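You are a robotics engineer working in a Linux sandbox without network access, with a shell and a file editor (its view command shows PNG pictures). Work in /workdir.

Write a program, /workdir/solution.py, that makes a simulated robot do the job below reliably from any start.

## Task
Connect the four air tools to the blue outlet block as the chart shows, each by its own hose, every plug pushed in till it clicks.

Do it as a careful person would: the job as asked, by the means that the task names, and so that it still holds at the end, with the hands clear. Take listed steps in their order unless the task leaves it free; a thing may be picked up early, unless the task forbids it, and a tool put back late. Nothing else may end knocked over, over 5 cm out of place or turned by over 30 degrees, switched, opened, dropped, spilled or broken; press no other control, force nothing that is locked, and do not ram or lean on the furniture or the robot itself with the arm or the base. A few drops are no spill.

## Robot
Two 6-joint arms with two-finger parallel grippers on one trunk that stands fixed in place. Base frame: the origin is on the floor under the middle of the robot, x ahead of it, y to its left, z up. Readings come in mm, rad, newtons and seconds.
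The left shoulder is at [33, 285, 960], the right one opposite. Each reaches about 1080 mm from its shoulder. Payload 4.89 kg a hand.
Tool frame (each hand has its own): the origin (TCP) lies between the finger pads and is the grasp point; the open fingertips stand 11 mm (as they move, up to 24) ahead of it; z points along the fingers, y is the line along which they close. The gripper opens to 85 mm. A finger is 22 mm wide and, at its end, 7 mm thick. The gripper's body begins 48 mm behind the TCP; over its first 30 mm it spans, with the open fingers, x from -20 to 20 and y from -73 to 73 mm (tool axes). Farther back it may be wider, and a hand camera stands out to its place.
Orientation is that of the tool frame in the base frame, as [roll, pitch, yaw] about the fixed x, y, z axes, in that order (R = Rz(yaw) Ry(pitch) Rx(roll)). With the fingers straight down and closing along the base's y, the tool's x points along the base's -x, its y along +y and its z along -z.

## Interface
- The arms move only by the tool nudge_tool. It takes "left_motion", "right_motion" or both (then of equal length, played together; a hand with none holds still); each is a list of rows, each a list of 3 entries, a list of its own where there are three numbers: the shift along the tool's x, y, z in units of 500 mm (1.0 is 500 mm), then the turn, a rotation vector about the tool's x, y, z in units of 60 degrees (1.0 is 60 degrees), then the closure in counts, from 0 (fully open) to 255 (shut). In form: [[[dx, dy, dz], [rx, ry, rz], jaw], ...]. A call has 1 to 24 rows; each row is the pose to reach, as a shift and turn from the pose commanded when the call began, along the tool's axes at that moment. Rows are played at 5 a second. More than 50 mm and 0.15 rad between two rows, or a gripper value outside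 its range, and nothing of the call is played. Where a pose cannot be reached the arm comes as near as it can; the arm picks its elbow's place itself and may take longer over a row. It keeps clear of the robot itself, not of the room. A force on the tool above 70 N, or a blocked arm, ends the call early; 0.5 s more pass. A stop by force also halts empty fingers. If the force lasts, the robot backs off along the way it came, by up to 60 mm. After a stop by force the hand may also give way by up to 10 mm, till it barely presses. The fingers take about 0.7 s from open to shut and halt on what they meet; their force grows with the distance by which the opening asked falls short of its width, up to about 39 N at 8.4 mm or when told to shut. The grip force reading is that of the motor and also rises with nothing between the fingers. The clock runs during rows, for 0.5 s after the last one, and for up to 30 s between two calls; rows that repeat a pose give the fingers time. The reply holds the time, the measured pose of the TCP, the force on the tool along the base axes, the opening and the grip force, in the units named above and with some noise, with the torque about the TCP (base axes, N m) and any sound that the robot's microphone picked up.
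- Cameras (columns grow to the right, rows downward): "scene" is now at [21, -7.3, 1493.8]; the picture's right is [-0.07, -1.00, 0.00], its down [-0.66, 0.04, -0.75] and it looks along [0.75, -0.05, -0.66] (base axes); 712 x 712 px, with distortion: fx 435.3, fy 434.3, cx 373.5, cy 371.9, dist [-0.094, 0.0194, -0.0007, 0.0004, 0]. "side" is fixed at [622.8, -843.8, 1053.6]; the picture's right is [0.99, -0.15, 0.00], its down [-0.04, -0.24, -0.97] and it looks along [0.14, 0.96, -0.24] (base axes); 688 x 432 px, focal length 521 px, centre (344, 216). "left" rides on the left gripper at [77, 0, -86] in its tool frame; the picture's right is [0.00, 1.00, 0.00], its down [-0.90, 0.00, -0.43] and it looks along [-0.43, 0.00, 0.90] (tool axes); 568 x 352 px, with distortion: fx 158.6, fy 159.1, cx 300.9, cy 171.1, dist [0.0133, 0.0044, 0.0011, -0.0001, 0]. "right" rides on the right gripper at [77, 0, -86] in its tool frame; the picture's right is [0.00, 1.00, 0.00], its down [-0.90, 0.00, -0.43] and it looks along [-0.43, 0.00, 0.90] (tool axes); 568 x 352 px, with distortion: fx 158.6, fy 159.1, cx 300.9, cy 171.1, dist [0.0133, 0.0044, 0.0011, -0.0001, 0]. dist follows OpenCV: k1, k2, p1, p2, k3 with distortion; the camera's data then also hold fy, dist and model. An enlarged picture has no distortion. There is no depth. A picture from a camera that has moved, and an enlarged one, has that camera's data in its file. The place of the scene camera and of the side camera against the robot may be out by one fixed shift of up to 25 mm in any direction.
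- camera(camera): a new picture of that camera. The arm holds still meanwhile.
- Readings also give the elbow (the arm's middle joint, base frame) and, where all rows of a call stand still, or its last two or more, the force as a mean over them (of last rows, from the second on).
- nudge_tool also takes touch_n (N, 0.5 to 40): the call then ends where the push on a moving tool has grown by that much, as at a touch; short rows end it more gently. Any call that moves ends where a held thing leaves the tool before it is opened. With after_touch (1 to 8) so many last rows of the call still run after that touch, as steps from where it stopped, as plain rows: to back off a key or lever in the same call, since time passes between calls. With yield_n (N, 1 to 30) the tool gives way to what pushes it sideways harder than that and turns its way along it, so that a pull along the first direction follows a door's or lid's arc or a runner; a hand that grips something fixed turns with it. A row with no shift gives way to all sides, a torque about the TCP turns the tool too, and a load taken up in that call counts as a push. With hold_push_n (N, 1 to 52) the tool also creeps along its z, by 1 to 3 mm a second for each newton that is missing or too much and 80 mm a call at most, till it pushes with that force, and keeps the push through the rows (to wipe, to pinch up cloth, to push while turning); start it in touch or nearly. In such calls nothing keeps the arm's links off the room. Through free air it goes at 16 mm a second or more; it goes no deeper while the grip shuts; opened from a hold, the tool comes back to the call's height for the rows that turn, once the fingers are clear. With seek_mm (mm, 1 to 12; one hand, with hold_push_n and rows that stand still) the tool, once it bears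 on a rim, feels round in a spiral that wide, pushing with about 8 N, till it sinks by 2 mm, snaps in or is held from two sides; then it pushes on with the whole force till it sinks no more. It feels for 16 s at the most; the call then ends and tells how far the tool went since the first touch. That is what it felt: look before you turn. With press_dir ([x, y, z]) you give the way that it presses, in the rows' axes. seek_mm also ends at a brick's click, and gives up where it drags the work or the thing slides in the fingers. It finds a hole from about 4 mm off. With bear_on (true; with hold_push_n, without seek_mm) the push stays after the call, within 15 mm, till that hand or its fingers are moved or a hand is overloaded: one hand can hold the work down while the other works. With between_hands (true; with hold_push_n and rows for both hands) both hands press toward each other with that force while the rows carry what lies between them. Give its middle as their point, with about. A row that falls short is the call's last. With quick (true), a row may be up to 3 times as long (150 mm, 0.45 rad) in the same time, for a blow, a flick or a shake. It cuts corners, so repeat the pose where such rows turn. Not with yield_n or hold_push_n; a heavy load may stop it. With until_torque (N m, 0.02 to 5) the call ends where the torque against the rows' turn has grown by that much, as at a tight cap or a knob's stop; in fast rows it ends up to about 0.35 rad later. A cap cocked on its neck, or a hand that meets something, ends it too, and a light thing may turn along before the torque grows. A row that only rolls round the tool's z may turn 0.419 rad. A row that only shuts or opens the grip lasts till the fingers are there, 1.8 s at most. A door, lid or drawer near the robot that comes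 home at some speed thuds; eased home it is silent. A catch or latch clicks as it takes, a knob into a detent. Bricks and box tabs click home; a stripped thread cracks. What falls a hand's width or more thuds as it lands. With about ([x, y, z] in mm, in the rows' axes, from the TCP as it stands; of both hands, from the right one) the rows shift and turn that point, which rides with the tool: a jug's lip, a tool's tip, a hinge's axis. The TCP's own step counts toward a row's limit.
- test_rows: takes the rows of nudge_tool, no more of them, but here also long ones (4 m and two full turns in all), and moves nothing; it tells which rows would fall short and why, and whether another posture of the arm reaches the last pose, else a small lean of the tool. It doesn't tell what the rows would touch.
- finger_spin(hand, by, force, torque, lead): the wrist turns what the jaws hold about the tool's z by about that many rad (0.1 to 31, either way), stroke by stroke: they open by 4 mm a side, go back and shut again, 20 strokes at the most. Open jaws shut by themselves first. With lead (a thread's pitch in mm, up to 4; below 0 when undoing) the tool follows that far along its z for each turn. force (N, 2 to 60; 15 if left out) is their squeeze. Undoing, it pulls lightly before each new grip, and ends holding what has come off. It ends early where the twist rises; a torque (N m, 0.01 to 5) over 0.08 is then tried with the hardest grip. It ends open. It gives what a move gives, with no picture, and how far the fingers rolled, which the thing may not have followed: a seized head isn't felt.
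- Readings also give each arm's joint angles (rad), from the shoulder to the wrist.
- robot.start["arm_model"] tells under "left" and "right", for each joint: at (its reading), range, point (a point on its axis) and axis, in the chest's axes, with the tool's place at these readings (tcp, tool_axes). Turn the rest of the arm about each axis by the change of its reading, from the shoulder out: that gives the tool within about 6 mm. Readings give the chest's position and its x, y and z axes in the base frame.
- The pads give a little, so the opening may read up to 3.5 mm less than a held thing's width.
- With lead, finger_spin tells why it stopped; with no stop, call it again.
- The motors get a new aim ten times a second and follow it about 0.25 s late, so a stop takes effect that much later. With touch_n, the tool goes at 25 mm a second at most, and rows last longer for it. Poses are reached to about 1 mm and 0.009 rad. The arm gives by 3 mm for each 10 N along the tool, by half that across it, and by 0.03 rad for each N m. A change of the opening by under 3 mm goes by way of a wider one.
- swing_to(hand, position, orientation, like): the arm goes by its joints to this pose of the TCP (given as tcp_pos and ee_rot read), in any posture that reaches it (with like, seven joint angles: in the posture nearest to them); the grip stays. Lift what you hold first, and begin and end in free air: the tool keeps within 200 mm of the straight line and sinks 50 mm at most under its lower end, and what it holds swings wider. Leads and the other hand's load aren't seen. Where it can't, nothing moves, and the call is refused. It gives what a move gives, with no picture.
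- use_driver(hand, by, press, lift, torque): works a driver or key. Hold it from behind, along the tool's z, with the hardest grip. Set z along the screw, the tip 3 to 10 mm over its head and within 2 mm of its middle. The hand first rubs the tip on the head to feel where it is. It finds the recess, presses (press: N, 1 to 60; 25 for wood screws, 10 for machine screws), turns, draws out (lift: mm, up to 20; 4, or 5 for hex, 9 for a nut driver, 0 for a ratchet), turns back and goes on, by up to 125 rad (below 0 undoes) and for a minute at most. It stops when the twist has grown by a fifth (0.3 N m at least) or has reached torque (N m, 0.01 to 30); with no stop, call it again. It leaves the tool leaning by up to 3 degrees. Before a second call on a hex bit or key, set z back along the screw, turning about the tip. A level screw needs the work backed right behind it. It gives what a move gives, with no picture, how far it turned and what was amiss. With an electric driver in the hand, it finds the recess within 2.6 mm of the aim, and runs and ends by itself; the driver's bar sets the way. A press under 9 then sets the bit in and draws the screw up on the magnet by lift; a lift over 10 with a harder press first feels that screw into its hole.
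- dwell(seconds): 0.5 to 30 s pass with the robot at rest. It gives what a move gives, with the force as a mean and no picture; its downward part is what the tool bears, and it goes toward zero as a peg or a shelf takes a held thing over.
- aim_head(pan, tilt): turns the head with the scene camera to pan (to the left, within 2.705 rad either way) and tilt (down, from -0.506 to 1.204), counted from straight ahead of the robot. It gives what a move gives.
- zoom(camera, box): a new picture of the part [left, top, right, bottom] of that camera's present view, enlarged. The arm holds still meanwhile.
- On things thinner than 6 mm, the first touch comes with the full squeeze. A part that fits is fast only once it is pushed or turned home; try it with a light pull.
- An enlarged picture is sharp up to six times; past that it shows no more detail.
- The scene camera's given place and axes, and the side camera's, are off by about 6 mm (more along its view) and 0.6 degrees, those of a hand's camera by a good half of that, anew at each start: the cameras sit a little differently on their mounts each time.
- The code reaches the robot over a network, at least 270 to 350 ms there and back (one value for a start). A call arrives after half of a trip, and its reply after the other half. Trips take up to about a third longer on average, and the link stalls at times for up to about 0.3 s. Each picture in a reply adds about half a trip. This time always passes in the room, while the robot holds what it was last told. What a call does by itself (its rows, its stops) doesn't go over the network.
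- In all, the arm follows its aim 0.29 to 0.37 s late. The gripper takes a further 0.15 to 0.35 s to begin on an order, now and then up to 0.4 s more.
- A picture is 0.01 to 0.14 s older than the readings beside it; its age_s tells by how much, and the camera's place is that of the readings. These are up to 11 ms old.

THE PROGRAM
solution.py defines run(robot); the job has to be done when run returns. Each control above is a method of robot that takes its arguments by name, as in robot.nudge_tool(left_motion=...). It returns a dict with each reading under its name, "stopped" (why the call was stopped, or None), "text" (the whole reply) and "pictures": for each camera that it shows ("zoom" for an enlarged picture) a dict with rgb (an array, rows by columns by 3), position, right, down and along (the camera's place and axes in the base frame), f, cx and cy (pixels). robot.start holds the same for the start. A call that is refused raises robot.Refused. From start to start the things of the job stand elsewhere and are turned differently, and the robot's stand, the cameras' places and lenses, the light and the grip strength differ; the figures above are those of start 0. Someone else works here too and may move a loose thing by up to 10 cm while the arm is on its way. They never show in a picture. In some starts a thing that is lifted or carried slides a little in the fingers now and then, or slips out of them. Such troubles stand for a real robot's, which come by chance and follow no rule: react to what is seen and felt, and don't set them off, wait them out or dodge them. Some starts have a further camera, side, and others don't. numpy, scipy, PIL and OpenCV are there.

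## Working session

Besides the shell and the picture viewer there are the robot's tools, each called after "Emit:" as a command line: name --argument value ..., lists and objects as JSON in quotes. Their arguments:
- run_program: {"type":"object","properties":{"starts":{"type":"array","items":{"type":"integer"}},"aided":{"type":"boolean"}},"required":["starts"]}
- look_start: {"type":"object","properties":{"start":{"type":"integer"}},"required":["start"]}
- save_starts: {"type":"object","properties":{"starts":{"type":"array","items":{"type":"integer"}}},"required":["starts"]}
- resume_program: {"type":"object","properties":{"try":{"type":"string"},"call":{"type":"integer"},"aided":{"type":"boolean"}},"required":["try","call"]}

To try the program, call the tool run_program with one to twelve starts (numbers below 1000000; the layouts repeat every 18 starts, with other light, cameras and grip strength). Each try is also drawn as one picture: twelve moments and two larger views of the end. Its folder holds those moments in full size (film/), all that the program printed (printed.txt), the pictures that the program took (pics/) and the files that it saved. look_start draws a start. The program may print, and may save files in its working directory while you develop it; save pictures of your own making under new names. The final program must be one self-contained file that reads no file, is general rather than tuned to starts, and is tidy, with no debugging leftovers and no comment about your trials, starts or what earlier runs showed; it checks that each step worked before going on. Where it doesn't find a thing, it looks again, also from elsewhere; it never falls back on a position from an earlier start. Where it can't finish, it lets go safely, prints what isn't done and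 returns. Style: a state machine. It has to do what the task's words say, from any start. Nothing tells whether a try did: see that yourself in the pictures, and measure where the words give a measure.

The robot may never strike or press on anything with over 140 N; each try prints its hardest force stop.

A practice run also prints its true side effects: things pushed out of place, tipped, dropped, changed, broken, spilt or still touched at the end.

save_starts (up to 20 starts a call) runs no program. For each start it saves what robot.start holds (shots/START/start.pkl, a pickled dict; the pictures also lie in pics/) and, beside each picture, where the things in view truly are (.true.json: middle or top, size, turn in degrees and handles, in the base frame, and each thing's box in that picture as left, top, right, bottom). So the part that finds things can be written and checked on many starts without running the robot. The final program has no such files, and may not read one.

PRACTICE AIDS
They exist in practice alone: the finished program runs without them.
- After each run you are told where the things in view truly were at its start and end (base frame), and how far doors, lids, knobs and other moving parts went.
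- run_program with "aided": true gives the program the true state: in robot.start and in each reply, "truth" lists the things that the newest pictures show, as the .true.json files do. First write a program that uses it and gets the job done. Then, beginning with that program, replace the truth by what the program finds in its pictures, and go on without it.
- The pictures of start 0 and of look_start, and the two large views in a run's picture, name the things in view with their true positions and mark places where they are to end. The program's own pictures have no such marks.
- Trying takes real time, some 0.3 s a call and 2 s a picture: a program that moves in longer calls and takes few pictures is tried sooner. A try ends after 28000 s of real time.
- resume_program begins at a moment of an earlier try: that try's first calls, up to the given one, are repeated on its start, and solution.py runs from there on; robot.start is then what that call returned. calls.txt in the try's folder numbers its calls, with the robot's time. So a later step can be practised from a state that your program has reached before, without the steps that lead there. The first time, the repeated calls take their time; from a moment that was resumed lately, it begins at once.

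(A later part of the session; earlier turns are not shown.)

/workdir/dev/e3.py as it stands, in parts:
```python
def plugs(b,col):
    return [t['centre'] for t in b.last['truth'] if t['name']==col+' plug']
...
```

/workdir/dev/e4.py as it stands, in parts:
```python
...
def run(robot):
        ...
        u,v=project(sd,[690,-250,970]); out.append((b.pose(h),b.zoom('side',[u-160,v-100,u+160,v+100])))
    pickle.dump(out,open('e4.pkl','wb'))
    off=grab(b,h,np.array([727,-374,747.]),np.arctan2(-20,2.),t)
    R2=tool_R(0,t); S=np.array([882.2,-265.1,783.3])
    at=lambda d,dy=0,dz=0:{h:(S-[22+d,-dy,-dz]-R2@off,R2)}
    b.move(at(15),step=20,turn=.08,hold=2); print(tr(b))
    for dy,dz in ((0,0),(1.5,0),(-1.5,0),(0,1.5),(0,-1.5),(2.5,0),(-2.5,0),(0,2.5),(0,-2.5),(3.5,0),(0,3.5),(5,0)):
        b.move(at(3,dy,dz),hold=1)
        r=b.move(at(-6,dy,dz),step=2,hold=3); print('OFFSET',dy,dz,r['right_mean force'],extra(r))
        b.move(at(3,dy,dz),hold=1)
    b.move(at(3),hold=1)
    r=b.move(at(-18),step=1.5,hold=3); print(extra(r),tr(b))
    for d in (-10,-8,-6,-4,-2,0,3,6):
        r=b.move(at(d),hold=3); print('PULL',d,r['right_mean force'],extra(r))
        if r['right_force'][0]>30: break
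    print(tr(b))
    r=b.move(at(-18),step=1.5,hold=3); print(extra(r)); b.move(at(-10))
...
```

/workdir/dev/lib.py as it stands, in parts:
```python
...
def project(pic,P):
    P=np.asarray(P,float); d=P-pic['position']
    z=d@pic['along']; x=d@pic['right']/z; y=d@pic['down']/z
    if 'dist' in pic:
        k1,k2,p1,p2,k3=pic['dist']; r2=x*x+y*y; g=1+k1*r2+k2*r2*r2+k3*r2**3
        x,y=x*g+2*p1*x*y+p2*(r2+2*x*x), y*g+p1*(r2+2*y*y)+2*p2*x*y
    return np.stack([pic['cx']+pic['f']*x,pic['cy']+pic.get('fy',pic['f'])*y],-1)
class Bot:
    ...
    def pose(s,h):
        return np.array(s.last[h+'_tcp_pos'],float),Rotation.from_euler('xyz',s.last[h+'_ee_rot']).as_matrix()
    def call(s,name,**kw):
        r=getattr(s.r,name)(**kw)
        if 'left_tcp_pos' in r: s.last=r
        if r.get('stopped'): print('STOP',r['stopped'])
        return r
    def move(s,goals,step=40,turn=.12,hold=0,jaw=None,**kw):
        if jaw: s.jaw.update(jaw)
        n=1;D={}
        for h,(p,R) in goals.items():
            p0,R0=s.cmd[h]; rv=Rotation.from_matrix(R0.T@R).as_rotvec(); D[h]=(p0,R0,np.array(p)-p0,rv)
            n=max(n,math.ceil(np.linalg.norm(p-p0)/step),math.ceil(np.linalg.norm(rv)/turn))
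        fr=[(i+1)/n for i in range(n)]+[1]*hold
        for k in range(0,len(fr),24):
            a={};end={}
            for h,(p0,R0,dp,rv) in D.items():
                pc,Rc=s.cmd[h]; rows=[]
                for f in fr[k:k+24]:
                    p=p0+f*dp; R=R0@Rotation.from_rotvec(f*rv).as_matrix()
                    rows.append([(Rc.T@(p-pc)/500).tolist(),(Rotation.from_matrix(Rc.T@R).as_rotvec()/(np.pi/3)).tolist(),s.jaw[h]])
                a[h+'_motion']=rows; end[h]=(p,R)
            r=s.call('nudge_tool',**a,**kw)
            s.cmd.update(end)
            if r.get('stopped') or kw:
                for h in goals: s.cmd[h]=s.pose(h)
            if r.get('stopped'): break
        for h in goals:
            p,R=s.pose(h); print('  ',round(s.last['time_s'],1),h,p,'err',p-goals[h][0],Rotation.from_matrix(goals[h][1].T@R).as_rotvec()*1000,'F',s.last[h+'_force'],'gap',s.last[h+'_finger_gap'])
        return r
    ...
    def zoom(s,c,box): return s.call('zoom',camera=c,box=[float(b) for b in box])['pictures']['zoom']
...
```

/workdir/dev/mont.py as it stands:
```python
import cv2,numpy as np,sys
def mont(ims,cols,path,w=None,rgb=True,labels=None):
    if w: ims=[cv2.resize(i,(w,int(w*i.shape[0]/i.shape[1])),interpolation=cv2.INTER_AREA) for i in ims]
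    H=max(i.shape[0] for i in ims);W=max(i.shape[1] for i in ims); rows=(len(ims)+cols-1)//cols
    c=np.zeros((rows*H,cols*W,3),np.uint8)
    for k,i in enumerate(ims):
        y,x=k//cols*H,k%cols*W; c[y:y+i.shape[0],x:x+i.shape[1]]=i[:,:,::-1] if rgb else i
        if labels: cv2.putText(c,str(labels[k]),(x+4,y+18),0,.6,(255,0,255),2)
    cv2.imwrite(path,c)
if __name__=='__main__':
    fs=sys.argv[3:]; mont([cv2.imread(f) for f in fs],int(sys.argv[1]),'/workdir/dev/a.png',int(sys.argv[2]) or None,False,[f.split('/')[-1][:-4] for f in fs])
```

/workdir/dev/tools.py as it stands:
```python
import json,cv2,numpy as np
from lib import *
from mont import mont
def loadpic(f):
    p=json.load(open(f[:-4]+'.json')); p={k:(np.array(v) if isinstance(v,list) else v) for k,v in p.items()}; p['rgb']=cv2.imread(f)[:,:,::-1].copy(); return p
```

```bash
cd /workdir/dev; python3 - <<'E'
from tools import *
import glob
R='../runs/006_start0/'
o=pickle.load(open(R+'e4.pkl','rb')); ims=[]
for (p,Rm),pic in o:
    xs=np.arange(-130,130,.5); zs=np.arange(230,-50,-.5)
    X,Z=np.meshgrid(xs,zs); P=p+np.stack([X,0*X,Z],-1)
    uv=project(pic,P).astype(np.float32); im=cv2.remap(pic['rgb'],uv[...,0],uv[...,1],cv2.INTER_CUBIC)
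    im=(255*(im/255.)**.55).astype(np.uint8)
    for k in range(-120,130,20):
        cv2.line(im,(int((k+130)*2),0),(int((k+130)*2),560),(255,255,0) if k==0 else (0,200,255),1)
    for k in range(-40,230,20):
        cv2.line(im,(0,int((230-k)*2)),(520,int((230-k)*2)),(255,255,0) if k==0 else (0,200,255),1)
    ims.append(im)
z=sorted(glob.glob(R+'pics/*zoom.png'))
ims+= [loadpic(f)['rgb'] for f in (z[3],z[4],z[-1])]
mont(ims,3,'a.png',600)
E
```

```text
(no output)
```

View /workdir/dev/a.png

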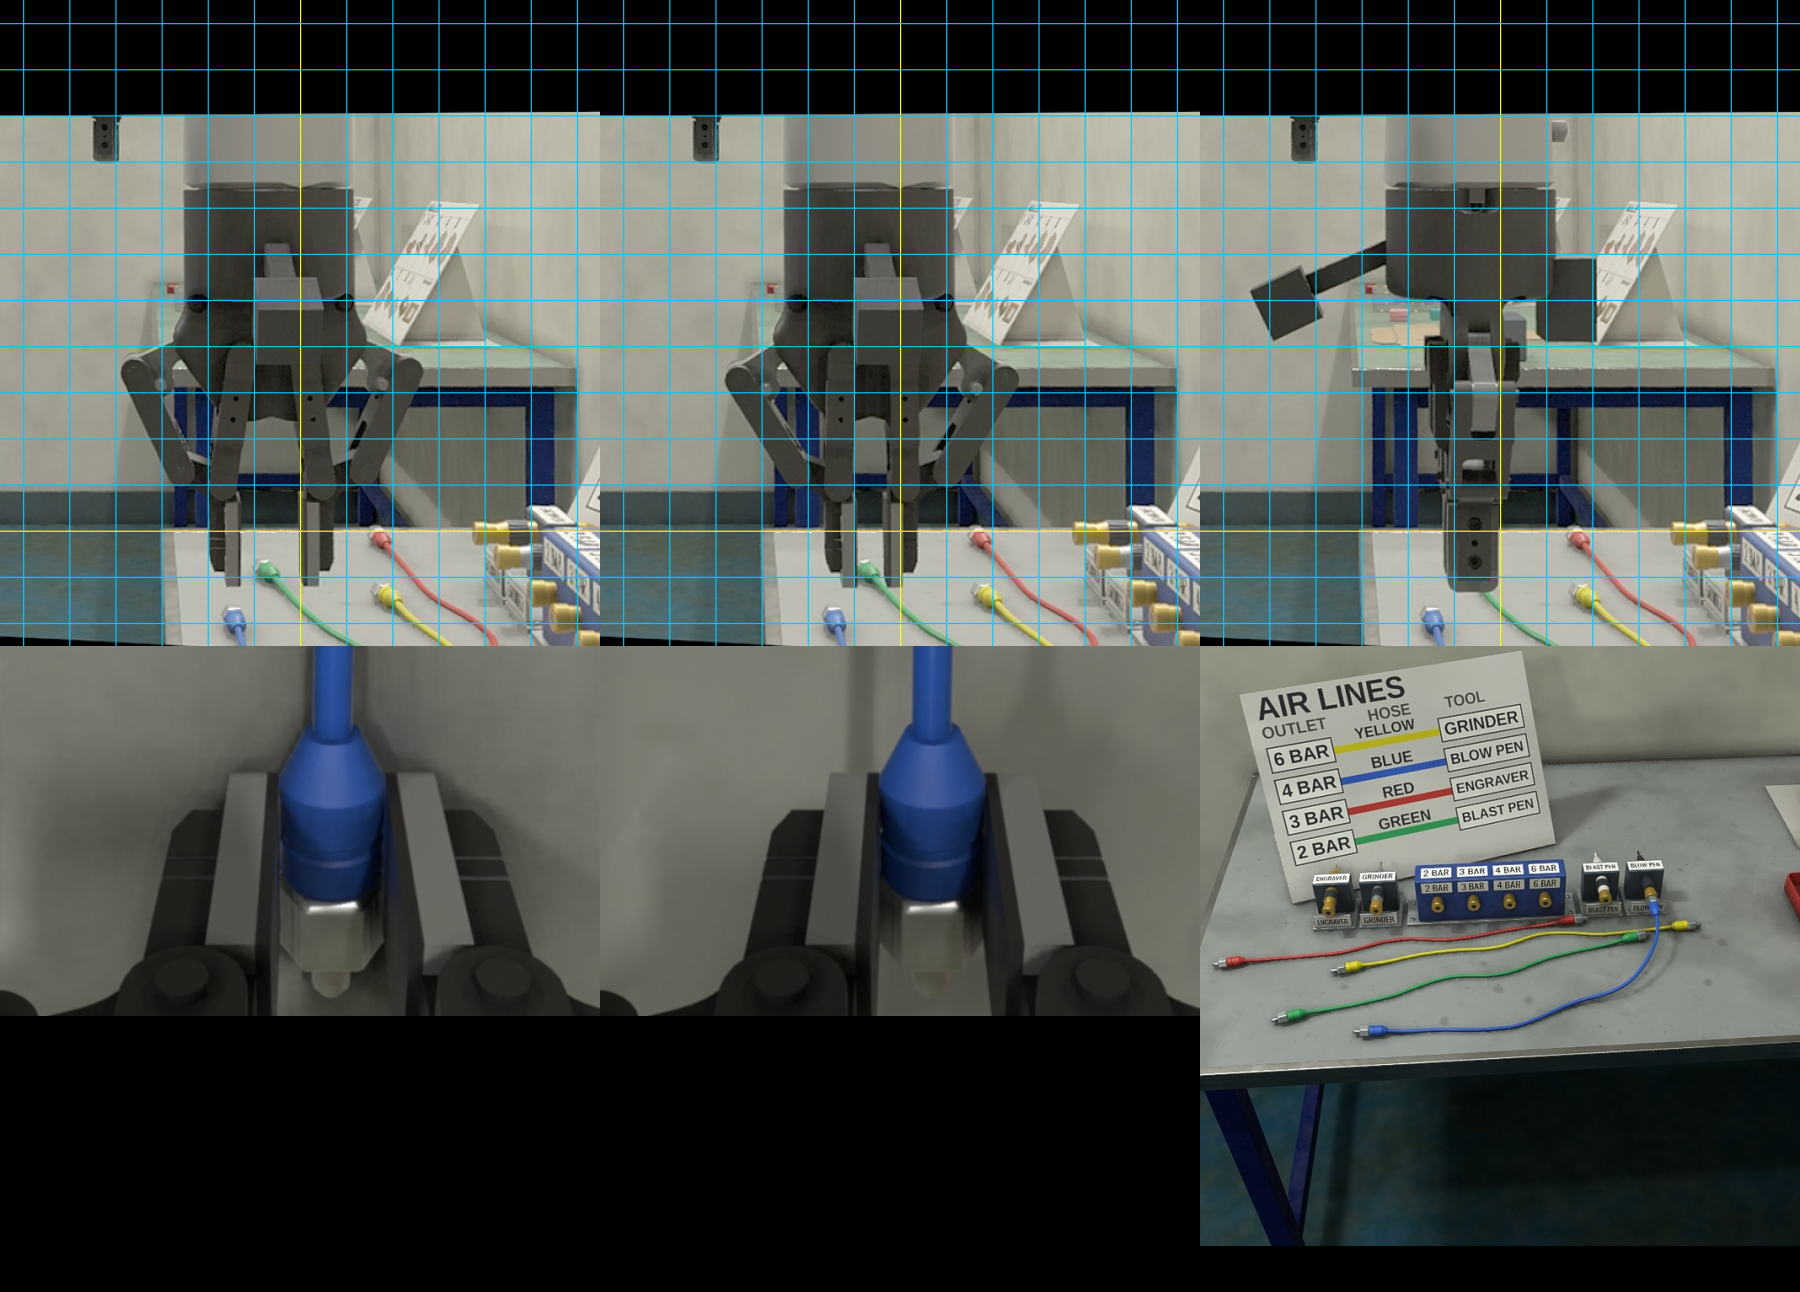

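```bash
cd /workdir/dev; cat > wire.py <<'E'
from tools import *
import itertools
o=pickle.load(open('../runs/004_start0/e2.pkl','rb'))
def cor(pic,c):
    c=np.array(c);C=np.array([pic['right'],pic['down'],pic['along']]); C2=Rotation.from_rotvec(c[3:]/1000).as_matrix()@C
    return dict(pic,position=pic['position']+C.T@c[:3],right=C2[0],down=C2[1],along=C2[2])
CL={'left':[2.97,-4.75,-6.88,-1.14,-8.08,-11.95],'right':[-3.93,0.67,-2.25,-0.22,-1.33,2.3]}
O=np.array([882.3,-39.5,740])
boxes=[(22,62,-105,105,4,76),(15,70,-120,120,0,4)]
for y in (225,160,-160,-225):
    boxes+=[(45,70,y-25,y+25,4,62),(10,80,y-28,y+28,0,4),(12,14,y-26,y+26,4,24)]
for y in (225,160,75,25,-25,-75,-160,-225): boxes.append((0,20,y-9.5,y+9.5,33.8,52.8))
def draw(pic):
    im=cv2.resize(pic['rgb'],None,fx=1.5,fy=1.5,interpolation=cv2.INTER_CUBIC); im=(255*(im/255.)**.7).astype(np.uint8)
    for b in boxes:
        C=np.array(list(itertools.product(b[:2],b[2:4],b[4:])))+O
        if ((C-pic['position'])@pic['along']).min()<20: continue
        uv=project(pic,C)*1.5+.25
        if np.abs(uv).max()>5000: continue
        for i,j in itertools.combinations(range(8),2):
            if bin(i^j).count('1')==1: cv2.line(im,tuple(int(v) for v in uv[i]),tuple(int(v) for v in uv[j]),(255,0,255),1)
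    return im
mont([draw(cor(o[i][2],CL[o[i][0]])) for i in (0,4,6,12)],2,'a.png')
E
python3 wire.py
```

```text
(no output)
```

View /workdir/dev/a.png

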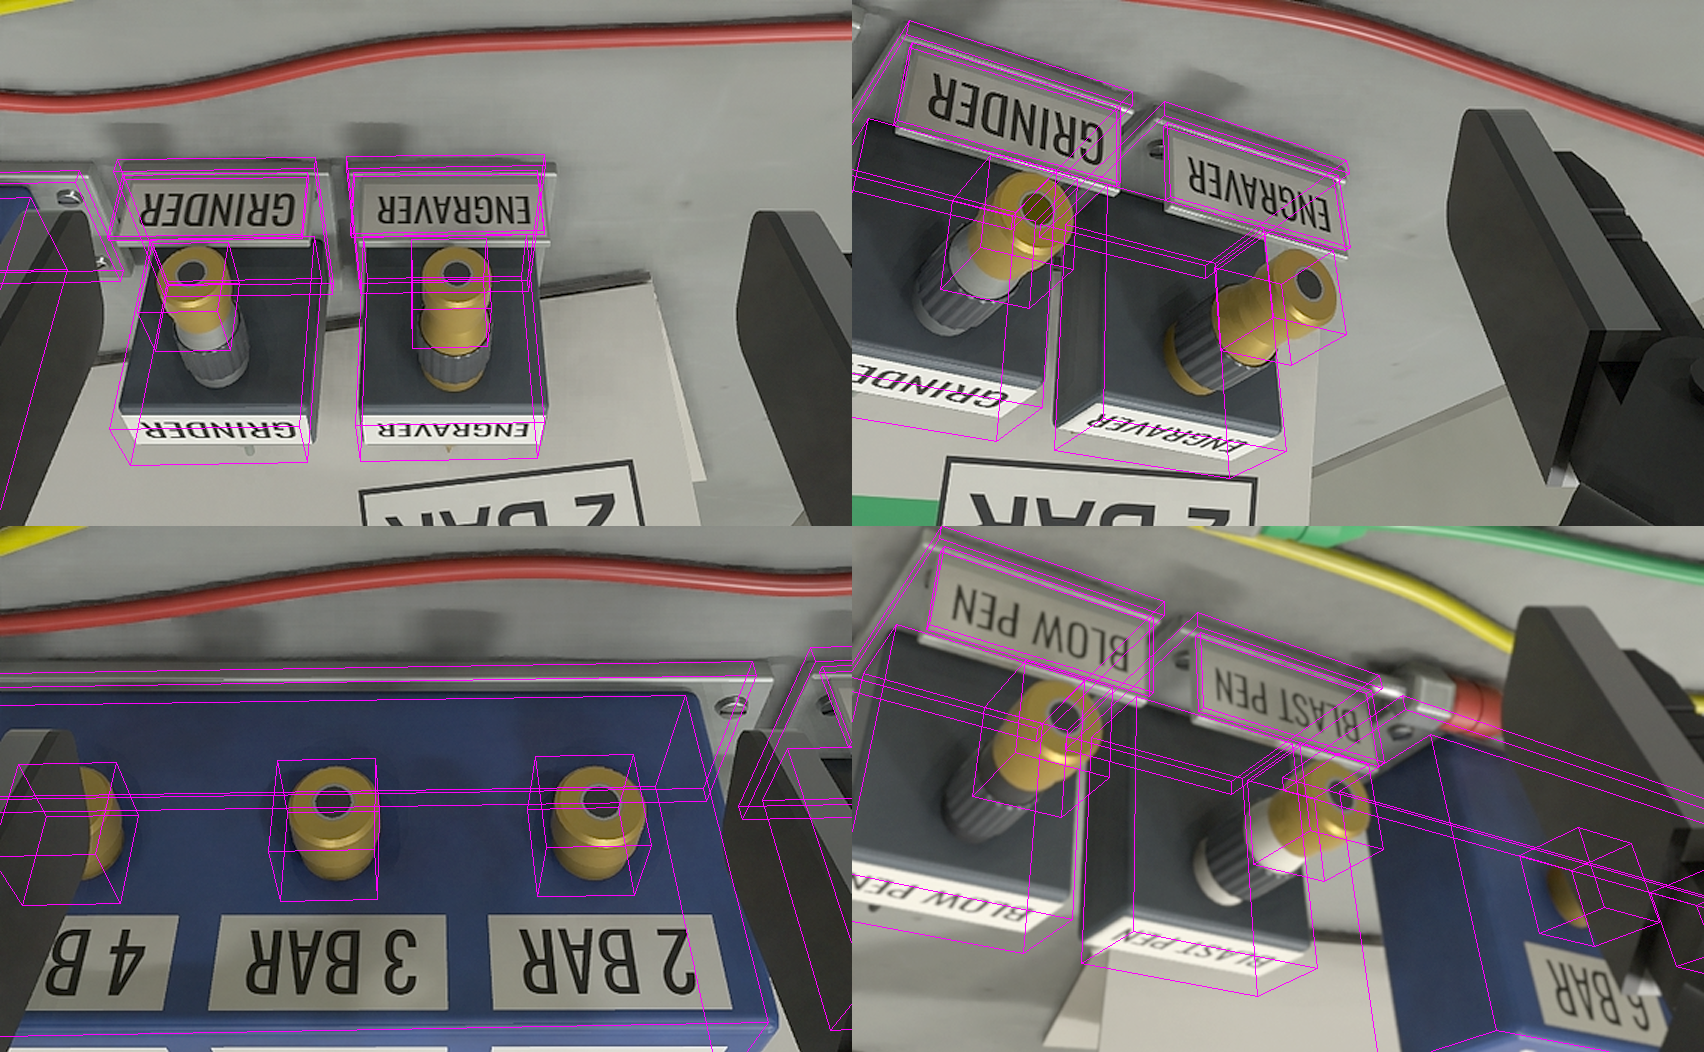

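```bash
mkdir -p /workdir/src; cd /workdir/src; cat > 10_head.py <<'E'
"""Connect four air tools to the outlet block, each by its own hose, as the chart shows.

The program is a state machine (class Job).  It finds the row of couplers, reads the
chart and the labels, and calibrates the hand cameras on the couplers' holes.  Then it
repeats: survey the hoses, pick one plug, carry it, push it in till it snaps, try it
with a light pull.  A plug that the fingers cannot get at is first drawn to a free place.

Lengths are in mm, angles in rad, forces in N, all in the base frame unless said otherwise.
"""
import itertools
import math
from dataclasses import dataclass, replace

import cv2
import numpy as np
from scipy.optimize import least_squares, linear_sum_assignment
from scipy.spatial import cKDTree
from scipy.spatial.transform import Rotation

UP = np.array([0.0, 0.0, 1.0])
SIDE = {"left": 1, "right": -1}
HUE = {"red": 0.0, "yellow": 56.0, "green": 145.0, "blue": 219.0}

# The row of couplers: their places along it, from left to right, and their size.
COUPLER_OFFSETS = np.array([225.5, 160.5, 75.0, 25.0, -25.0, -75.0, -160.5, -225.5])
OUTLETS, TOOLS = [2, 3, 4, 5], [0, 1, 6, 7]
COUPLER_HEIGHT, HOLE_WIDTH = 43.0, 8.0

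# A hose and its plugs.  A plug's centre is where its coloured boot meets its hexagon.
HOSE_LENGTH, HOSE_RADIUS = 440.0, 3.0
PLUG_RADIUS, NOSE_AHEAD, SHOULDER_AHEAD = 7.0, 22.0, 12.0
CONE_BEHIND, BOOT_BEHIND = 13.0, 21.0

# The gripper.
TIP_AHEAD = 24.0
FULL_GAP = 85.0


def heading_vector(yaw, pitch=0.0):
    """Unit vectors of these headings and rises."""
    yaw, pitch = np.broadcast_arrays(yaw, pitch)
    return np.stack([np.cos(yaw) * np.cos(pitch), np.sin(yaw) * np.cos(pitch), np.sin(pitch)], -1)


def unit(vector):
    return vector / (np.linalg.norm(vector, axis=-1, keepdims=True) + 1e-12)


def wrap(angle, middle=0.0):
    """The same angle, within half a turn of middle."""
    return (angle - middle + math.pi) % (2 * math.pi) - math.pi + middle


E
cat > 20_view.py <<'E'
# ---------------------------------------------------------------------------------------
# Pictures
# ---------------------------------------------------------------------------------------

@dataclass
class View:
    """A picture with its camera."""

    rgb: np.ndarray
    origin: np.ndarray
    axes: np.ndarray
    focal: np.ndarray
    centre: np.ndarray
    dist: np.ndarray

    @classmethod
    def of(cls, picture):
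        return cls(np.asarray(picture["rgb"]), np.array(picture["position"], float),
                   np.array([picture["right"], picture["down"], picture["along"]], float),
                   np.array([picture["f"], picture.get("fy", picture["f"])], float),
                   np.array([picture["cx"], picture["cy"]], float) - 0.5,
                   np.array(picture.get("dist", np.zeros(5)), float))

    def remounted(self, mount):
        """The view with the camera shifted by mount[:3] and turned by mount[3:], in its own axes."""
        return replace(self, origin=self.origin + mount[:3] @ self.axes,
                       axes=Rotation.from_rotvec(mount[3:]).as_matrix() @ self.axes)

    @property
    def size(self):
        return np.array(self.rgb.shape[1::-1])

    def scale(self, points):
        """Pixels per mm at these points."""
        return self.focal[0] / np.maximum((points - self.origin) @ self.axes[2], 1.0)

    def project(self, points):
        local = (np.asarray(points) - self.origin) @ self.axes.T
        flat = local[..., :2] / np.maximum(local[..., 2:], 1.0)
        if self.dist.any():
            radius2 = np.minimum((flat ** 2).sum(-1, keepdims=True), 5.0)
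            flat = flat * (1 + self.dist[0] * radius2 + self.dist[1] * radius2 ** 2)
        return self.centre + self.focal * flat

    def rays(self, pixels):
        flat = (np.asarray(pixels, float).reshape(-1, 1, 2) - self.centre) / self.focal
        flat = cv2.undistortPoints(flat, np.eye(3), self.dist)[:, 0]
        return unit(np.column_stack([flat, np.ones(len(flat))]) @ self.axes)

    def on_plane(self, pixels, point, normal=UP):
        """Where the rays of these pixels meet a plane."""
        rays = self.rays(pixels)
        return self.origin + rays * ((point - self.origin) @ normal / (rays @ normal))[:, None]

    def sample(self, image, points, outside=0.0):
        """The values of a map of this picture at points in space."""
        pixels = self.project(points).astype(np.float32)
        flat = pixels.reshape(-1, 2)
        padded = np.resize(flat, (-(-len(flat) // 256), 256, 2))
        values = cv2.remap(image, padded, None, cv2.INTER_LINEAR, borderValue=float(outside))
        return values.ravel()[:len(flat)].reshape(pixels.shape[:-1])


def blur(image, sigma):
    return cv2.GaussianBlur(image.astype(np.float32), (0, 0), sigma)


def ramp(value, low, high):
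    return np.clip((value - low) / (high - low), 0.0, 1.0)


class Colours:
    """Hue, colourfulness and brightness of a picture, balanced on its grey parts."""

    def __init__(self, rgb):
        image = blur(rgb, 0.6)
        pixels = image[::3, ::3].reshape(-1, 3)
        white = np.full(3, 128.0)
        for tolerance in (0.4, 0.15):
            balanced = pixels * white.mean() / white
            top = balanced.max(1)
            grey = (top - balanced.min(1) < tolerance * top) & (top > 0.4 * np.percentile(top, 85))
            if grey.sum() > 50:
                white = np.median(pixels[grey], 0) + 1.0
        red, green, blue = np.moveaxis(image / white, -1, 0).astype(np.float32)
        warm, lush = red - (green + blue) / 2, (green - blue) * math.sqrt(0.75)
        self.hue = np.degrees(np.arctan2(lush, warm))
        self.light = np.maximum(red, np.maximum(green, blue))
        self.vivid = np.hypot(warm, lush) / (self.light + 0.4)

    def near(self, hue, width):
        """1 where the hue is within width of the given one, fading out beyond."""
        return ramp(np.abs((self.hue - hue + 180) % 360 - 180), 1.5 * width, width)

    def share(self, colour):
        """How much of each pixel has the colour of this hose."""
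        width = 9.0 if colour == "yellow" else 15.0
        return (ramp(self.vivid, 0.08, 0.42) * self.near(HUE[colour], width)).astype(np.float32)


def find_holes(view):
    """The pixel and width of each dark round hole in a brass face."""
    colours = Colours(view.rgb)
    brass = ((colours.vivid > 0.17) & (colours.near(42.0, 18.0) > 0.5)).astype(np.uint8)
    red = blur(view.rgb[..., 0], 0.6)
    holes = []
    bright = cv2.morphologyEx(red, cv2.MORPH_CLOSE, np.ones((41, 41), np.uint8))
    for face in (brass, brass & (red > 0.6 * bright)):
        outlines, nesting = cv2.findContours(face, cv2.RETR_CCOMP, cv2.CHAIN_APPROX_NONE)
        for outline, links in zip(outlines, nesting[0] if outlines else []):
            if links[3] < 0 or len(outline) < 16:
                continue
            middle, axes, _ = ellipse = cv2.fitEllipse(outline)
            inner, ring = np.zeros((2,) + face.shape, np.uint8)
            cv2.ellipse(inner, (middle, (0.6 * axes[0], 0.6 * axes[1]), ellipse[2]), 1, -1)
            cv2.ellipse(ring, (middle, (1.4 * axes[0], 1.4 * axes[1]), ellipse[2]), 1, 2)
            if (cv2.contourArea(outline) > 0.92 * math.pi * axes[0] * axes[1] / 4
                    and min(axes) > 0.35 * max(axes) and inner.any() and ring.any()
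                    and np.median(red[inner > 0]) < 0.8 * np.median(red[ring > 0])
                    and all(math.dist(middle, other[:2]) > width / 2 for *other, width in holes)):
                holes.append((*middle, max(axes)))
    return np.array(holes).reshape(-1, 3)


E
cat > 30_row.py <<'E'
# ---------------------------------------------------------------------------------------
# The row of couplers
# ---------------------------------------------------------------------------------------

@dataclass
class Row:
    """The couplers: middle of the row of holes, and the heading in which plugs go in."""

    middle: np.ndarray
    yaw: float
    offsets: np.ndarray

    @property
    def bench(self):
        return self.middle[2] - COUPLER_HEIGHT

    @property
    def axes(self):
        return np.array([heading_vector(self.yaw), heading_vector(self.yaw + math.pi / 2), UP])

    @property
    def holes(self):
        return self.middle + np.outer(self.offsets, self.axes[1])

    def point(self, ahead, left, height):
        """From the row's own frame (ahead of the holes, to the left, over the bench)."""
        local = np.stack(np.broadcast_arrays(ahead, left, height), -1)
        return self.middle + (local - COUPLER_HEIGHT * UP) @ self.axes

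    def local(self, points):
        return (points - self.middle) @ self.axes.T + COUPLER_HEIGHT * UP

    def boxes(self):
        """The block, the holders and the couplers, as spans in the row's own frame."""
        boxes = [((21, 64), (-109, 109), (0, 77)), ((11, 70), (-124, 124), (0, 5))]
        for index, left in enumerate(self.offsets):
            boxes.append(((0, 22 if index in OUTLETS else 44), (left - 10, left + 10), (33, 53)))
            if index in TOOLS:
                boxes.append(((10, 80), (left - 30, left + 30), (0, 27)))
                boxes.append(((41, 66), (left - 26, left + 26), (0, 63)))
        return boxes

    def solid(self):
        """Points that fill those boxes."""
        grids = [np.meshgrid(*[np.linspace(low, high, 2 + int((high - low) / 6)) for low, high in box])
                 for box in self.boxes()]
        return np.concatenate([self.point(*grid).reshape(-1, 3) for grid in grids])


def block_candidates(view):
    """Pixel boxes of the broad blue things in a wide picture, the likeliest block first."""
    colours = Colours(view.rgb)
    blue = ((colours.near(224.0, 14.0) > 0.5) & (colours.vivid > 0.2)).astype(np.uint8)
    blue = cv2.morphologyEx(blue, cv2.MORPH_OPEN, np.ones((2, 2), np.uint8))
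    blue = cv2.morphologyEx(blue, cv2.MORPH_CLOSE, np.ones((5, 5), np.uint8))
    blue = cv2.morphologyEx(blue, cv2.MORPH_OPEN, np.ones((7, 7), np.uint8))
    _, _, stats, _ = cv2.connectedComponentsWithStats(blue)
    broad = [(area * min(width / height, 2.0), (left, top, left + width, top + height))
             for left, top, width, height, area in stats[1:] if area > 150]
    return [np.array(box, float) for _, box in sorted(broad, reverse=True)[:4]]


def row_from_outlets(view):
    """The row, from four evenly spaced holes in a picture of the block; None if they aren't there."""
    holes = find_holes(view)
    best, least = None, 0.4
    for four in itertools.combinations(holes[np.argsort(holes[:, 0])][:9], 4):
        pixels = np.array(four)[:, :2]
        span = COUPLER_OFFSETS[OUTLETS[0]] - COUPLER_OFFSETS[OUTLETS[-1]]
        scale = math.dist(pixels[0], pixels[-1]) / span
        if abs(np.median(np.array(four)[:, 2]) / scale - HOLE_WIDTH) > 2.5:
            continue
        ray = view.rays(pixels.mean(0))[0]
        guess = view.origin + ray * view.focal[0] / scale / (ray @ view.axes[2])
        fit = least_squares(lambda x: (view.project(Row(x[:3], x[3], COUPLER_OFFSETS).holes[OUTLETS])
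                                       - pixels).ravel() / scale, [*guess, 0.0], x_scale=[1, 1, 1, 0.01])
        if np.abs(fit.fun).max() < least + 0.4:
            best, least = Row(fit.x[:3], fit.x[3], COUPLER_OFFSETS), np.abs(fit.fun).max() - 0.4
    return best


def match_holes(view, row, reach):
    """Pairs of coupler number and pixel, for holes seen within reach (mm) of where they should be."""
    found = find_holes(view)
    expected, scale = view.project(row.holes), view.scale(row.holes)
    pairs = []
    for *pixel, width in found:
        off = np.linalg.norm(expected - pixel, axis=1) / scale
        index = int(off.argmin())
        if off[index] < reach and 0.75 < width / scale[index] / HOLE_WIDTH < 1.7:
            pairs.append((index, np.array(pixel)))
    return pairs


def adjust(row, sightings):
    """Fit the row and each hand camera's mount to sightings (hand, view, coupler, pixel).

    Returns the row, the mounts and each sighting's remaining error in mm.
    """
    def unpack(x):
        fitted = Row(row.middle + x[:3], row.yaw + x[3] / 200, COUPLER_OFFSETS + x[4:12])
        return fitted, {hand: x[k:k + 6] / [1, 1, 1, 200, 200, 200] for hand, k in zip(SIDE, (12, 18))}

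    def errors(x):
        fitted, mounts = unpack(x)
        holes = fitted.holes
        return np.array([(view.remounted(mounts[hand]).project(holes[index]) - pixel) / view.scale(holes[index])
                         for hand, view, index, pixel in sightings])

    spread = np.r_[[50.0] * 3, 20.0, [0.5] * 8, [5.0] * 3, [2.0] * 3, [5.0] * 3, [2.0] * 3]
    x = np.zeros(24)
    for softness in (20.0, 2.0):
        x = least_squares(lambda x: np.r_[errors(x).ravel() / 0.15, x / spread], x,
                          loss="soft_l1", f_scale=softness).x
    return *unpack(x), np.linalg.norm(errors(x), axis=1)


E
cat > 60_body.py <<'E'
# ---------------------------------------------------------------------------------------
# Arms and cameras
# ---------------------------------------------------------------------------------------

@dataclass
class Pose:
    """A place of the TCP.  The hand faces along yaw, its camera behind, its tips tilted ahead."""

    tcp: np.ndarray
    yaw: float = 0.0
    tilt: float = 0.0

    @property
    def axes(self):
        """The tool's x, y and z axes, as rows."""
        along = heading_vector(self.yaw, self.tilt - math.pi / 2)
        across = heading_vector(self.yaw + math.pi / 2)
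        return np.array([np.cross(across, along), across, along])

    def shifted(self, shift):
        return replace(self, tcp=self.tcp + shift)

    def at_height(self, z):
        return self.shifted((z - self.tcp[2]) * UP)

    def toward(self, other, part):
        return Pose(self.tcp + part * (other.tcp - self.tcp), self.yaw + part * (other.yaw - self.yaw),
                    self.tilt + part * (other.tilt - self.tilt))


class Body:
    """The robot's arms and cameras, driven by poses in the base frame."""

    def __init__(self, robot):
        self.robot = robot
        self.reading = robot.start
        self.sounds = []
        self.wide = {name: View.of(picture) for name, picture in robot.start["pictures"].items()}
        self.mount = {name: np.zeros(6) for name in self.wide}
        self.gap_asked = dict.fromkeys(SIDE, FULL_GAP)
        self.aim, self.lens = {}, {}
        for hand in SIDE:
            self.aim[hand] = Pose(np.zeros(3))
            self.take_over(hand)
            tcp, axes = self.measured(hand)
            self.lens[hand] = (axes @ (self.wide[hand].origin - tcp), self.wide[hand].axes @ axes.T)

    def call(self, name, **arguments):
        reply = getattr(self.robot, name)(**arguments)
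        if "left_tcp_pos" in reply:
            self.reading = reply
        if reply.get("heard"):
            self.sounds.append(str(reply["heard"]))
        return reply

    def measured(self, hand):
        """The TCP and the tool's axes (rows) as last read."""
        axes = Rotation.from_euler("xyz", self.reading[hand + "_ee_rot"]).as_matrix().T
        return np.array(self.reading[hand + "_tcp_pos"], float), axes

    def pose(self, hand):
        tcp, axes = self.measured(hand)
        yaw = wrap(math.atan2(axes[1, 1], axes[1, 0]) - math.pi / 2, self.aim[hand][0].yaw)
        return Pose(tcp, yaw, math.atan2(axes[2] @ heading_vector(yaw), -axes[2, 2]))

    def take_over(self, hand):
        """Count further moves from where the hand is measured to be."""
        self.aim[hand] = (self.aim[hand] if isinstance(self.aim[hand], Pose) else self.aim[hand][0], None)
        self.aim[hand] = (self.pose(hand), self.measured(hand)[1])

    def force(self, hand):
        return np.array(self.reading.get(hand + "_mean force", self.reading[hand + "_force"]), float)

    def gap(self, hand):
        return float(self.reading[hand + "_finger_gap"])

    def move(self, paths, step=40.0, turn=0.13, rest=0, gaps=None, **options):
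        """Move the hands through lists of poses, then rest for some rows.  False if stopped early."""
        self.gap_asked.update(gaps or {})
        plans = {}
        for hand, path in paths.items():
            plans[hand], last = [], self.aim[hand][0]
            for goal in path:
                angle = math.hypot(goal.yaw - last.yaw, goal.tilt - last.tilt)
                count = max(1, math.ceil(max(math.dist(goal.tcp, last.tcp) / step, angle / turn)))
                plans[hand] += [last.toward(goal, (k + 1) / count) for k in range(count)]
                last = goal
        total = max(map(len, plans.values())) + rest
        for first in range(0, total, 24):
            motions = {}
            for hand, plan in plans.items():
                poses = [plan[min(k, len(plan) - 1)] for k in range(first, min(total, first + 24))]
                motions[hand + "_motion"] = [self.row_for(hand, pose) for pose in poses]
                self.aim[hand] = (poses[-1], poses[-1].axes)
            if self.call("nudge_tool", **motions, **options)["stopped"]:
                for hand in paths:
                    self.take_over(hand)
                return False
        return True

    def row_for(self, hand, pose):
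        start, axes = self.aim[hand]
        turn = Rotation.from_matrix(axes @ pose.axes.T).as_rotvec() / math.radians(60)
        closure = np.interp(self.gap_asked[hand], [0, 13.3, 27, 35, FULL_GAP], [255, 215, 175, 150, 0])
        return [(axes @ (pose.tcp - start.tcp) / 500).tolist(), turn.tolist(), round(closure)]

    def settle(self, hand, goal, within=0.7):
        """Take out what a move through free air has left undone."""
        for _ in range(3):
            tcp, axes = self.measured(hand)
            if math.dist(tcp, goal.tcp) < within and np.abs(axes - goal.axes).max() < 0.012:
                return True
            self.take_over(hand)
            self.move({hand: [goal]}, step=15.0)
        return math.dist(self.measured(hand)[0], goal.tcp) < 3 * within

    def look(self, camera):
        self.wide[camera] = View.of(self.call("camera", camera=camera)["pictures"][camera])
        return self.wide[camera].remounted(self.mount[camera])

    def zoom(self, camera, box):
        """An enlarged picture of at least this box, as far as the camera's field goes."""
        size = self.wide[camera].size
        box = np.clip(np.reshape(box, (2, 2)), 0, size)
        half = size * np.clip(((box[1] - box[0]) / size).max(), 1 / 6, 0.98) / 2
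        middle = np.clip(box.mean(0), half, size - half)
        reply = self.call("zoom", camera=camera, box=[round(v) for v in (*(middle - half), *(middle + half))])
        return View.of(reply["pictures"]["zoom"]).remounted(self.mount[camera])

    def zoom_on(self, camera, points):
        """An enlarged picture that holds these points."""
        view = self.wide[camera]
        if camera in SIDE:
            (tcp, axes), (offset, lens_axes) = self.measured(camera), self.lens[camera]
            view = replace(view, origin=tcp + offset @ axes, axes=lens_axes @ axes)
        pixels = view.remounted(self.mount[camera]).project(np.reshape(points, (-1, 3)))
        return self.zoom(camera, [pixels.min(0), pixels.max(0)])


def corners(*spans):
    """The corners of a box, as one array for each coordinate."""
    return np.array(list(itertools.product(*spans)), float).T


E
cat > ../dev/e5.py <<'E'
import pickle
def looking_at(row,left,yaw,tilt,distance,rise):
    target=row.point(0,left,COUPLER_HEIGHT)
    eye=target-distance*heading_vector(row.yaw+yaw,-rise)
    pose=Pose(eye,row.yaw+yaw,tilt)
    return pose.shifted(-np.array([77,0,-86.])@pose.axes)
def run(robot):
    b=Body(robot); D={}
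    b.move({h:[Pose(np.array([560,s*450,1090.]))] for h,s in SIDE.items()})
    v=b.look('scene'); D['wide']=v; row=None
    for box in block_candidates(v):
        z=b.zoom('scene',box+np.array([-1,-1,1,1])*8); row=row_from_outlets(z); print(box,row)
        if row: break
    D['block']=z; D['row0']=row
    if row is None:
        pickle.dump(D,open('d.pkl','wb')); return
    D['tools']=[b.zoom_on('scene',row.point(*corners((-10,80),(s*110,s*275),(20,80)))) for s in (1,-1)]
    D['chart']=b.zoom_on('scene',row.point(*corners((120,300),(-330,330),(30,260))))
    S=[];D['cal']=[]
    r=math.radians
    for left,yaw,tilt,dist,rise,half in ((130,0,r(35),270,r(38),150),(170,r(45),r(20),200,r(50),90),(170,0,0,180,r(60),110),(170,-r(45),r(20),200,r(50),90)):
        b.move({h:[looking_at(row,s*left,yaw,tilt,dist,rise)] for h,s in SIDE.items()},rest=1)
        for h,s in SIDE.items():
            v=b.zoom_on(h,row.point(*corners((-15,15),(s*left-half,s*left+half),(25,60)))); D['cal'].append((h,v))
            S+=[(h,v,*m) for m in match_holes(v,row,40)]
    row,mounts,err=adjust(row,S); print(row,mounts,np.round(err,2))
    b.mount.update(mounts); D['row']=row; D['mounts']=mounts; D['survey']=[]
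    for ahead,left,height,tilt in ((-150,215,300,0),(-330,300,260,r(25))):
        P={}
        for h,s in SIDE.items():
            pose=Pose(row.point(ahead,s*left,height),row.yaw,tilt); P[h]=[pose.shifted(-np.array([77,0,-86.])@pose.axes)]
        b.move(P,rest=1)
        for h,s in SIDE.items():
            D['survey'].append((h,b.zoom_on(h,row.point(*corners((-240,20),(-s*40,s*490),(0,))))))
    D['truth']=b.call('camera',camera='scene').get('truth')
    pickle.dump(D,open('d.pkl','wb'))
E
cd ..; cat src/10_head.py src/20_view.py src/30_row.py src/60_body.py > dev/core.py; cd dev; python3 - <<'E'
from core import *
import pickle
from tools import loadpic
for s in range(18):
    d=pickle.load(open(f'../shots/{s}/start.pkl','rb'))
    print(s,[b.astype(int).tolist() for b in block_candidates(View.of(d['pictures']['scene']))])
print(row_from_outlets(View.of(loadpic('../runs/002_start0/pics/002_zoom.png'))))
o=pickle.load(open('../runs/004_start0/e2.pkl','rb'))
print([len(find_holes(View.of(x[2]))) for x in o])
E
```

```text
0 [[19, 193, 126, 283], [595, 152, 687, 231], [100, 131, 176, 166], [571, 106, 639, 136]]
1 [[546, 204, 635, 280], [507, 151, 572, 183], [117, 220, 178, 277], [147, 176, 195, 201]]
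2 [[525, 231, 605, 300], [492, 182, 550, 211], [111, 202, 163, 251], [0, 596, 53, 704]]
3 [[51, 218, 151, 306], [611, 218, 695, 289], [131, 160, 204, 194], [591, 171, 653, 199]]
4 [[517, 178, 609, 257], [75, 176, 155, 246], [478, 128, 544, 162], [126, 132, 184, 158]]
5 [[596, 207, 682, 281], [111, 145, 183, 215], [573, 147, 639, 179], [286, 553, 366, 614]]
6 [[584, 101, 678, 185], [127, 117, 203, 191], [551, 38, 623, 76], [167, 58, 229, 91]]
7 [[3, 518, 98, 625], [636, 130, 712, 205], [611, 78, 681, 109], [0, 119, 86, 296]]
8 [[577, 198, 665, 274], [104, 88, 184, 164], [548, 137, 615, 170], [152, 50, 210, 77]]
9 [[506, 222, 574, 279], [80, 268, 143, 323], [662, 339, 712, 517], [482, 185, 531, 207]]
10 [[116, 213, 191, 278], [542, 189, 612, 251], [163, 162, 220, 190], [521, 146, 574, 172]]
11 [[516, 126, 597, 201], [95, 151, 171, 222], [483, 80, 543, 111], [140, 100, 197, 129]]
12 [[598, 39, 712, 144], [99, 116, 180, 195], [144, 55, 206, 90], [550, 0, 633, 26]]
13 [[127, 162, 197, 226], [530, 187, 593, 232], [9, 294, 143, 473], [0, 610, 56, 644]]
14 [[475, 278, 551, 345], [260, 630, 346, 703], [52, 311, 123, 371], [436, 232, 490, 262]]
15 [[0, 179, 84, 249], [515, 234, 596, 304], [479, 182, 539, 214], [41, 141, 101, 167]]
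16 [[513, 198, 594, 269], [101, 216, 167, 278], [478, 146, 537, 178], [558, 636, 620, 712]]
17 [[96, 274, 180, 345], [651, 316, 712, 473], [552, 283, 610, 331], [0, 371, 116, 570]]
Row(middle=array([880.17, -18.23, 783.24]), yaw=np.float64(0.0016950952269250573), offsets=array([ 225.5,  160.5,   75. ,   25. ,  -25. ,  -75. , -160.5, -225.5]))
[2, 2, 1, 1, 2, 2, 2, 2, 1, 1, 1, 2, 2, 2]
```

```bash
cd /workdir/dev; python3 - <<'E'
from core import *
import pickle
from mont import mont
ims=[]
for s in (0,7,14,17):
    d=pickle.load(open(f'../shots/{s}/start.pkl','rb')); v=View.of(d['pictures']['scene']); c=Colours(v.rgb)
    u,w=v.project(np.array([850,0,780.])).astype(int)
    sl=np.s_[w-130:w+130,u-200:u+200]
    ims+= [v.rgb[sl], cv2.applyColorMap((ramp(c.hue[sl]%360,190,245)*255).astype(np.uint8),cv2.COLORMAP_JET)[:,:,::-1]*(c.vivid[sl]>.1)[...,None].astype(np.uint8), cv2.applyColorMap((ramp(c.vivid[sl],0,.6)*255).astype(np.uint8),cv2.COLORMAP_JET)[:,:,::-1]]
mont(ims,3,'a.png',480)
E
```

```text
(no output)
```

View /workdir/dev/a.png

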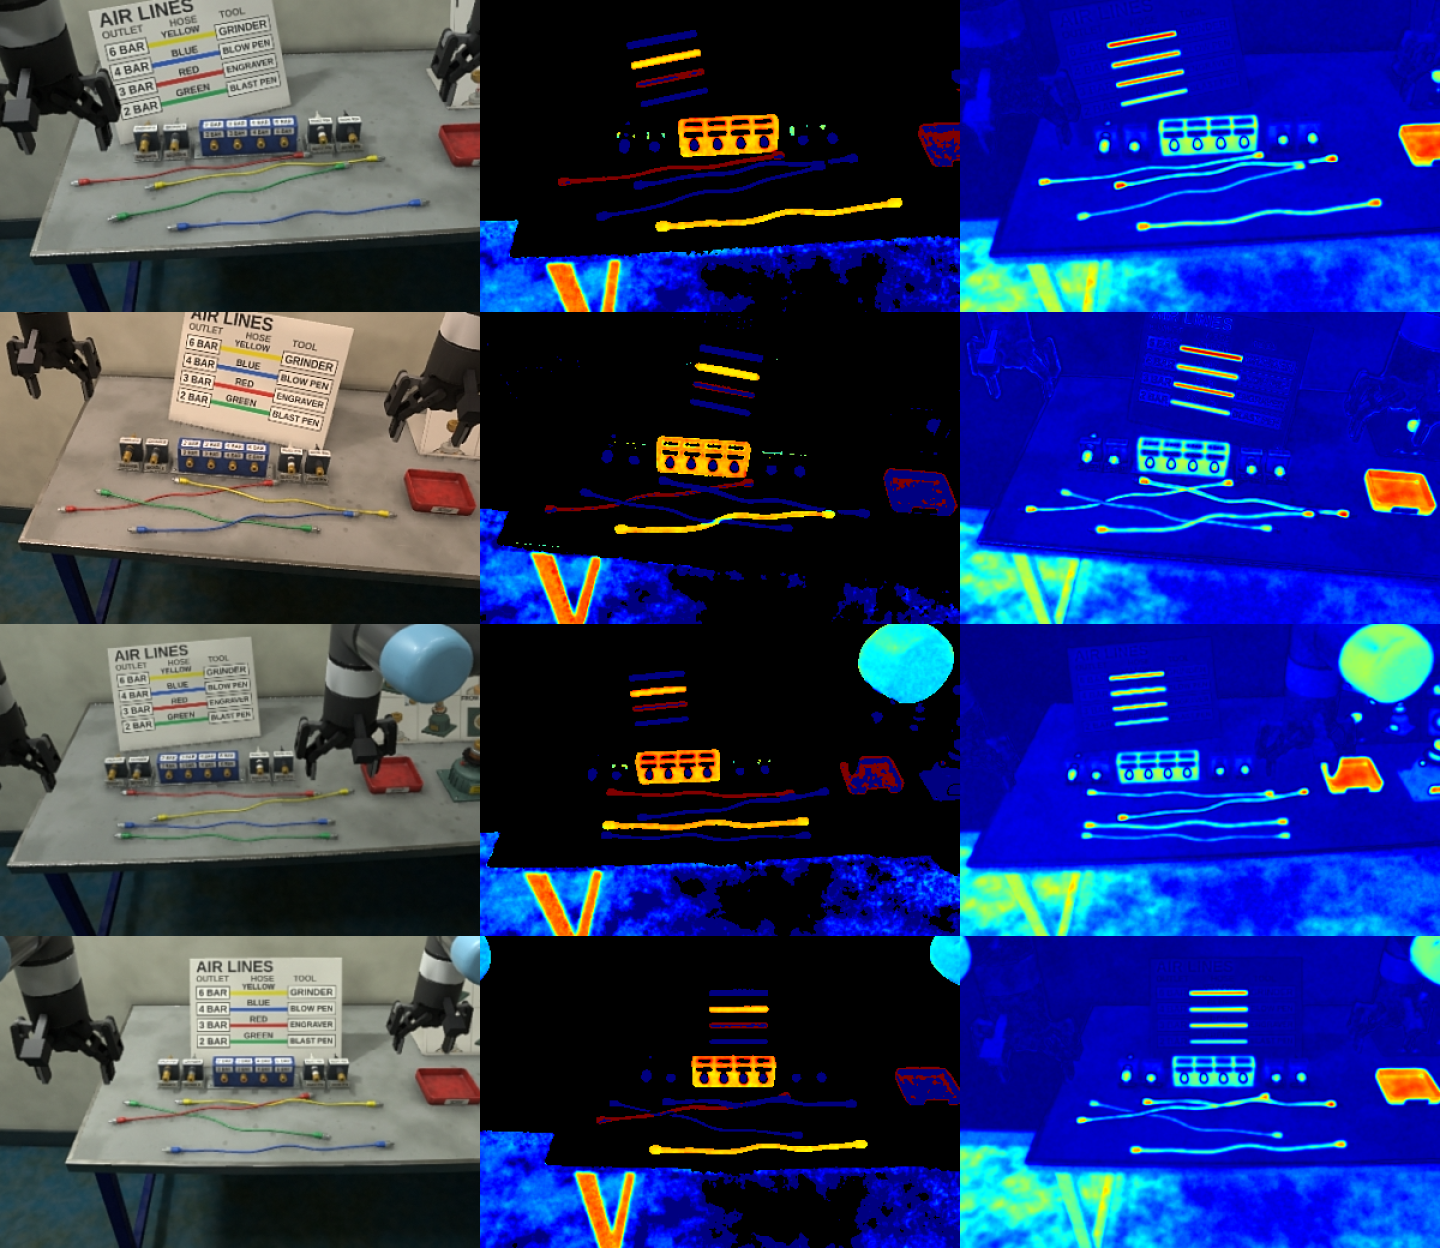

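```bash
cd /workdir; python3 - <<'E'
import re
p='src/30_row.py'; s=open(p).read()
a=s.index('def block_candidates'); b=s.index('def row_from_outlets')
s=s[:a]+'''def block_candidates(view):
    """Pixel boxes of the broad blue things in a wide picture, those with most brass on them first."""
    colours = Colours(view.rgb)
    blue = ((colours.near(HUE["blue"] + 2, 10.0) > 0.5) & (colours.vivid > 0.12)).astype(np.uint8)
    blue = cv2.morphologyEx(blue, cv2.MORPH_CLOSE, np.ones((3, 13), np.uint8))
    blue = cv2.morphologyEx(blue, cv2.MORPH_OPEN, np.ones((11, 11), np.uint8))
    count, labels, stats, _ = cv2.connectedComponentsWithStats(blue)
    brass = np.bincount(labels.ravel(), (colours.near(BRASS_HUE, 15.0) * colours.vivid).ravel(), count)
    ranked = sorted(range(1, count), key=lambda k: -brass[k])
    return [np.array([left, top, left + width, top + height], float) for left, top, width, height, _ in stats[ranked[:4]]]


'''+s[b:]
open(p,'w').write(s)
p='src/10_head.py'; s=open(p).read()
s=s.replace('"blue": 219.0}','"blue": 226.0}\nBRASS_HUE = 42.0'); open(p,'w').write(s)
p='src/20_view.py'; s=open(p).read()
s=s.replace('near(42.0, 18.0)','near(BRASS_HUE, 18.0)'); open(p,'w').write(s)
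E
cat src/10_head.py src/20_view.py src/30_row.py src/60_body.py > dev/core.py; cat dev/core.py dev/e5.py | sed "s/pickle.dump(D,/pickle.dump(plain(D),/" > solution.py; cat >> solution.py <<'E'
def plain(x):
    if isinstance(x,(View,Row,Pose)): return {'__c':type(x).__name__,**{k:plain(v) for k,v in vars(x).items()}}
    if isinstance(x,dict): return {k:plain(v) for k,v in x.items()}
    if isinstance(x,(list,tuple)): return [plain(v) for v in x]
    return x
E
cd dev; python3 - <<'E'
from core import *
import pickle
for s in range(18):
    d=pickle.load(open(f'../shots/{s}/start.pkl','rb'))
    print(s,[b.astype(int).tolist() for b in block_candidates(View.of(d['pictures']['scene']))][:2])
E
```

```text
0 [[314, 349, 395, 367], [607, 136, 630, 153]]
1 [[340, 352, 412, 366], [340, 338, 361, 349]]
2 [[333, 332, 398, 358], [86, 385, 113, 414]]
3 [[340, 388, 422, 406], [0, 410, 49, 473]]
4 [[310, 365, 389, 383], [666, 469, 712, 522]]
5 [[342, 311, 419, 329], [163, 129, 175, 140]]
6 [[322, 270, 407, 291], [689, 401, 712, 445]]
7 [[359, 294, 433, 313], [687, 460, 712, 503]]
8 [[322, 330, 400, 347], [156, 74, 175, 89]]
9 [[324, 398, 397, 413], [0, 357, 35, 411]]
10 [[321, 350, 399, 368], [554, 174, 565, 186]]
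11 [[309, 312, 382, 327], [0, 264, 15, 283]]
12 [[349, 268, 429, 287], [0, 217, 22, 230]]
13 [[352, 319, 418, 346], [69, 293, 83, 305]]
14 [[290, 384, 356, 412], [0, 375, 19, 402]]
15 [[289, 391, 372, 409], [51, 164, 68, 179]]
16 [[326, 316, 396, 331], [327, 302, 346, 313]]
17 [[352, 391, 421, 417], [48, 368, 61, 380]]
```

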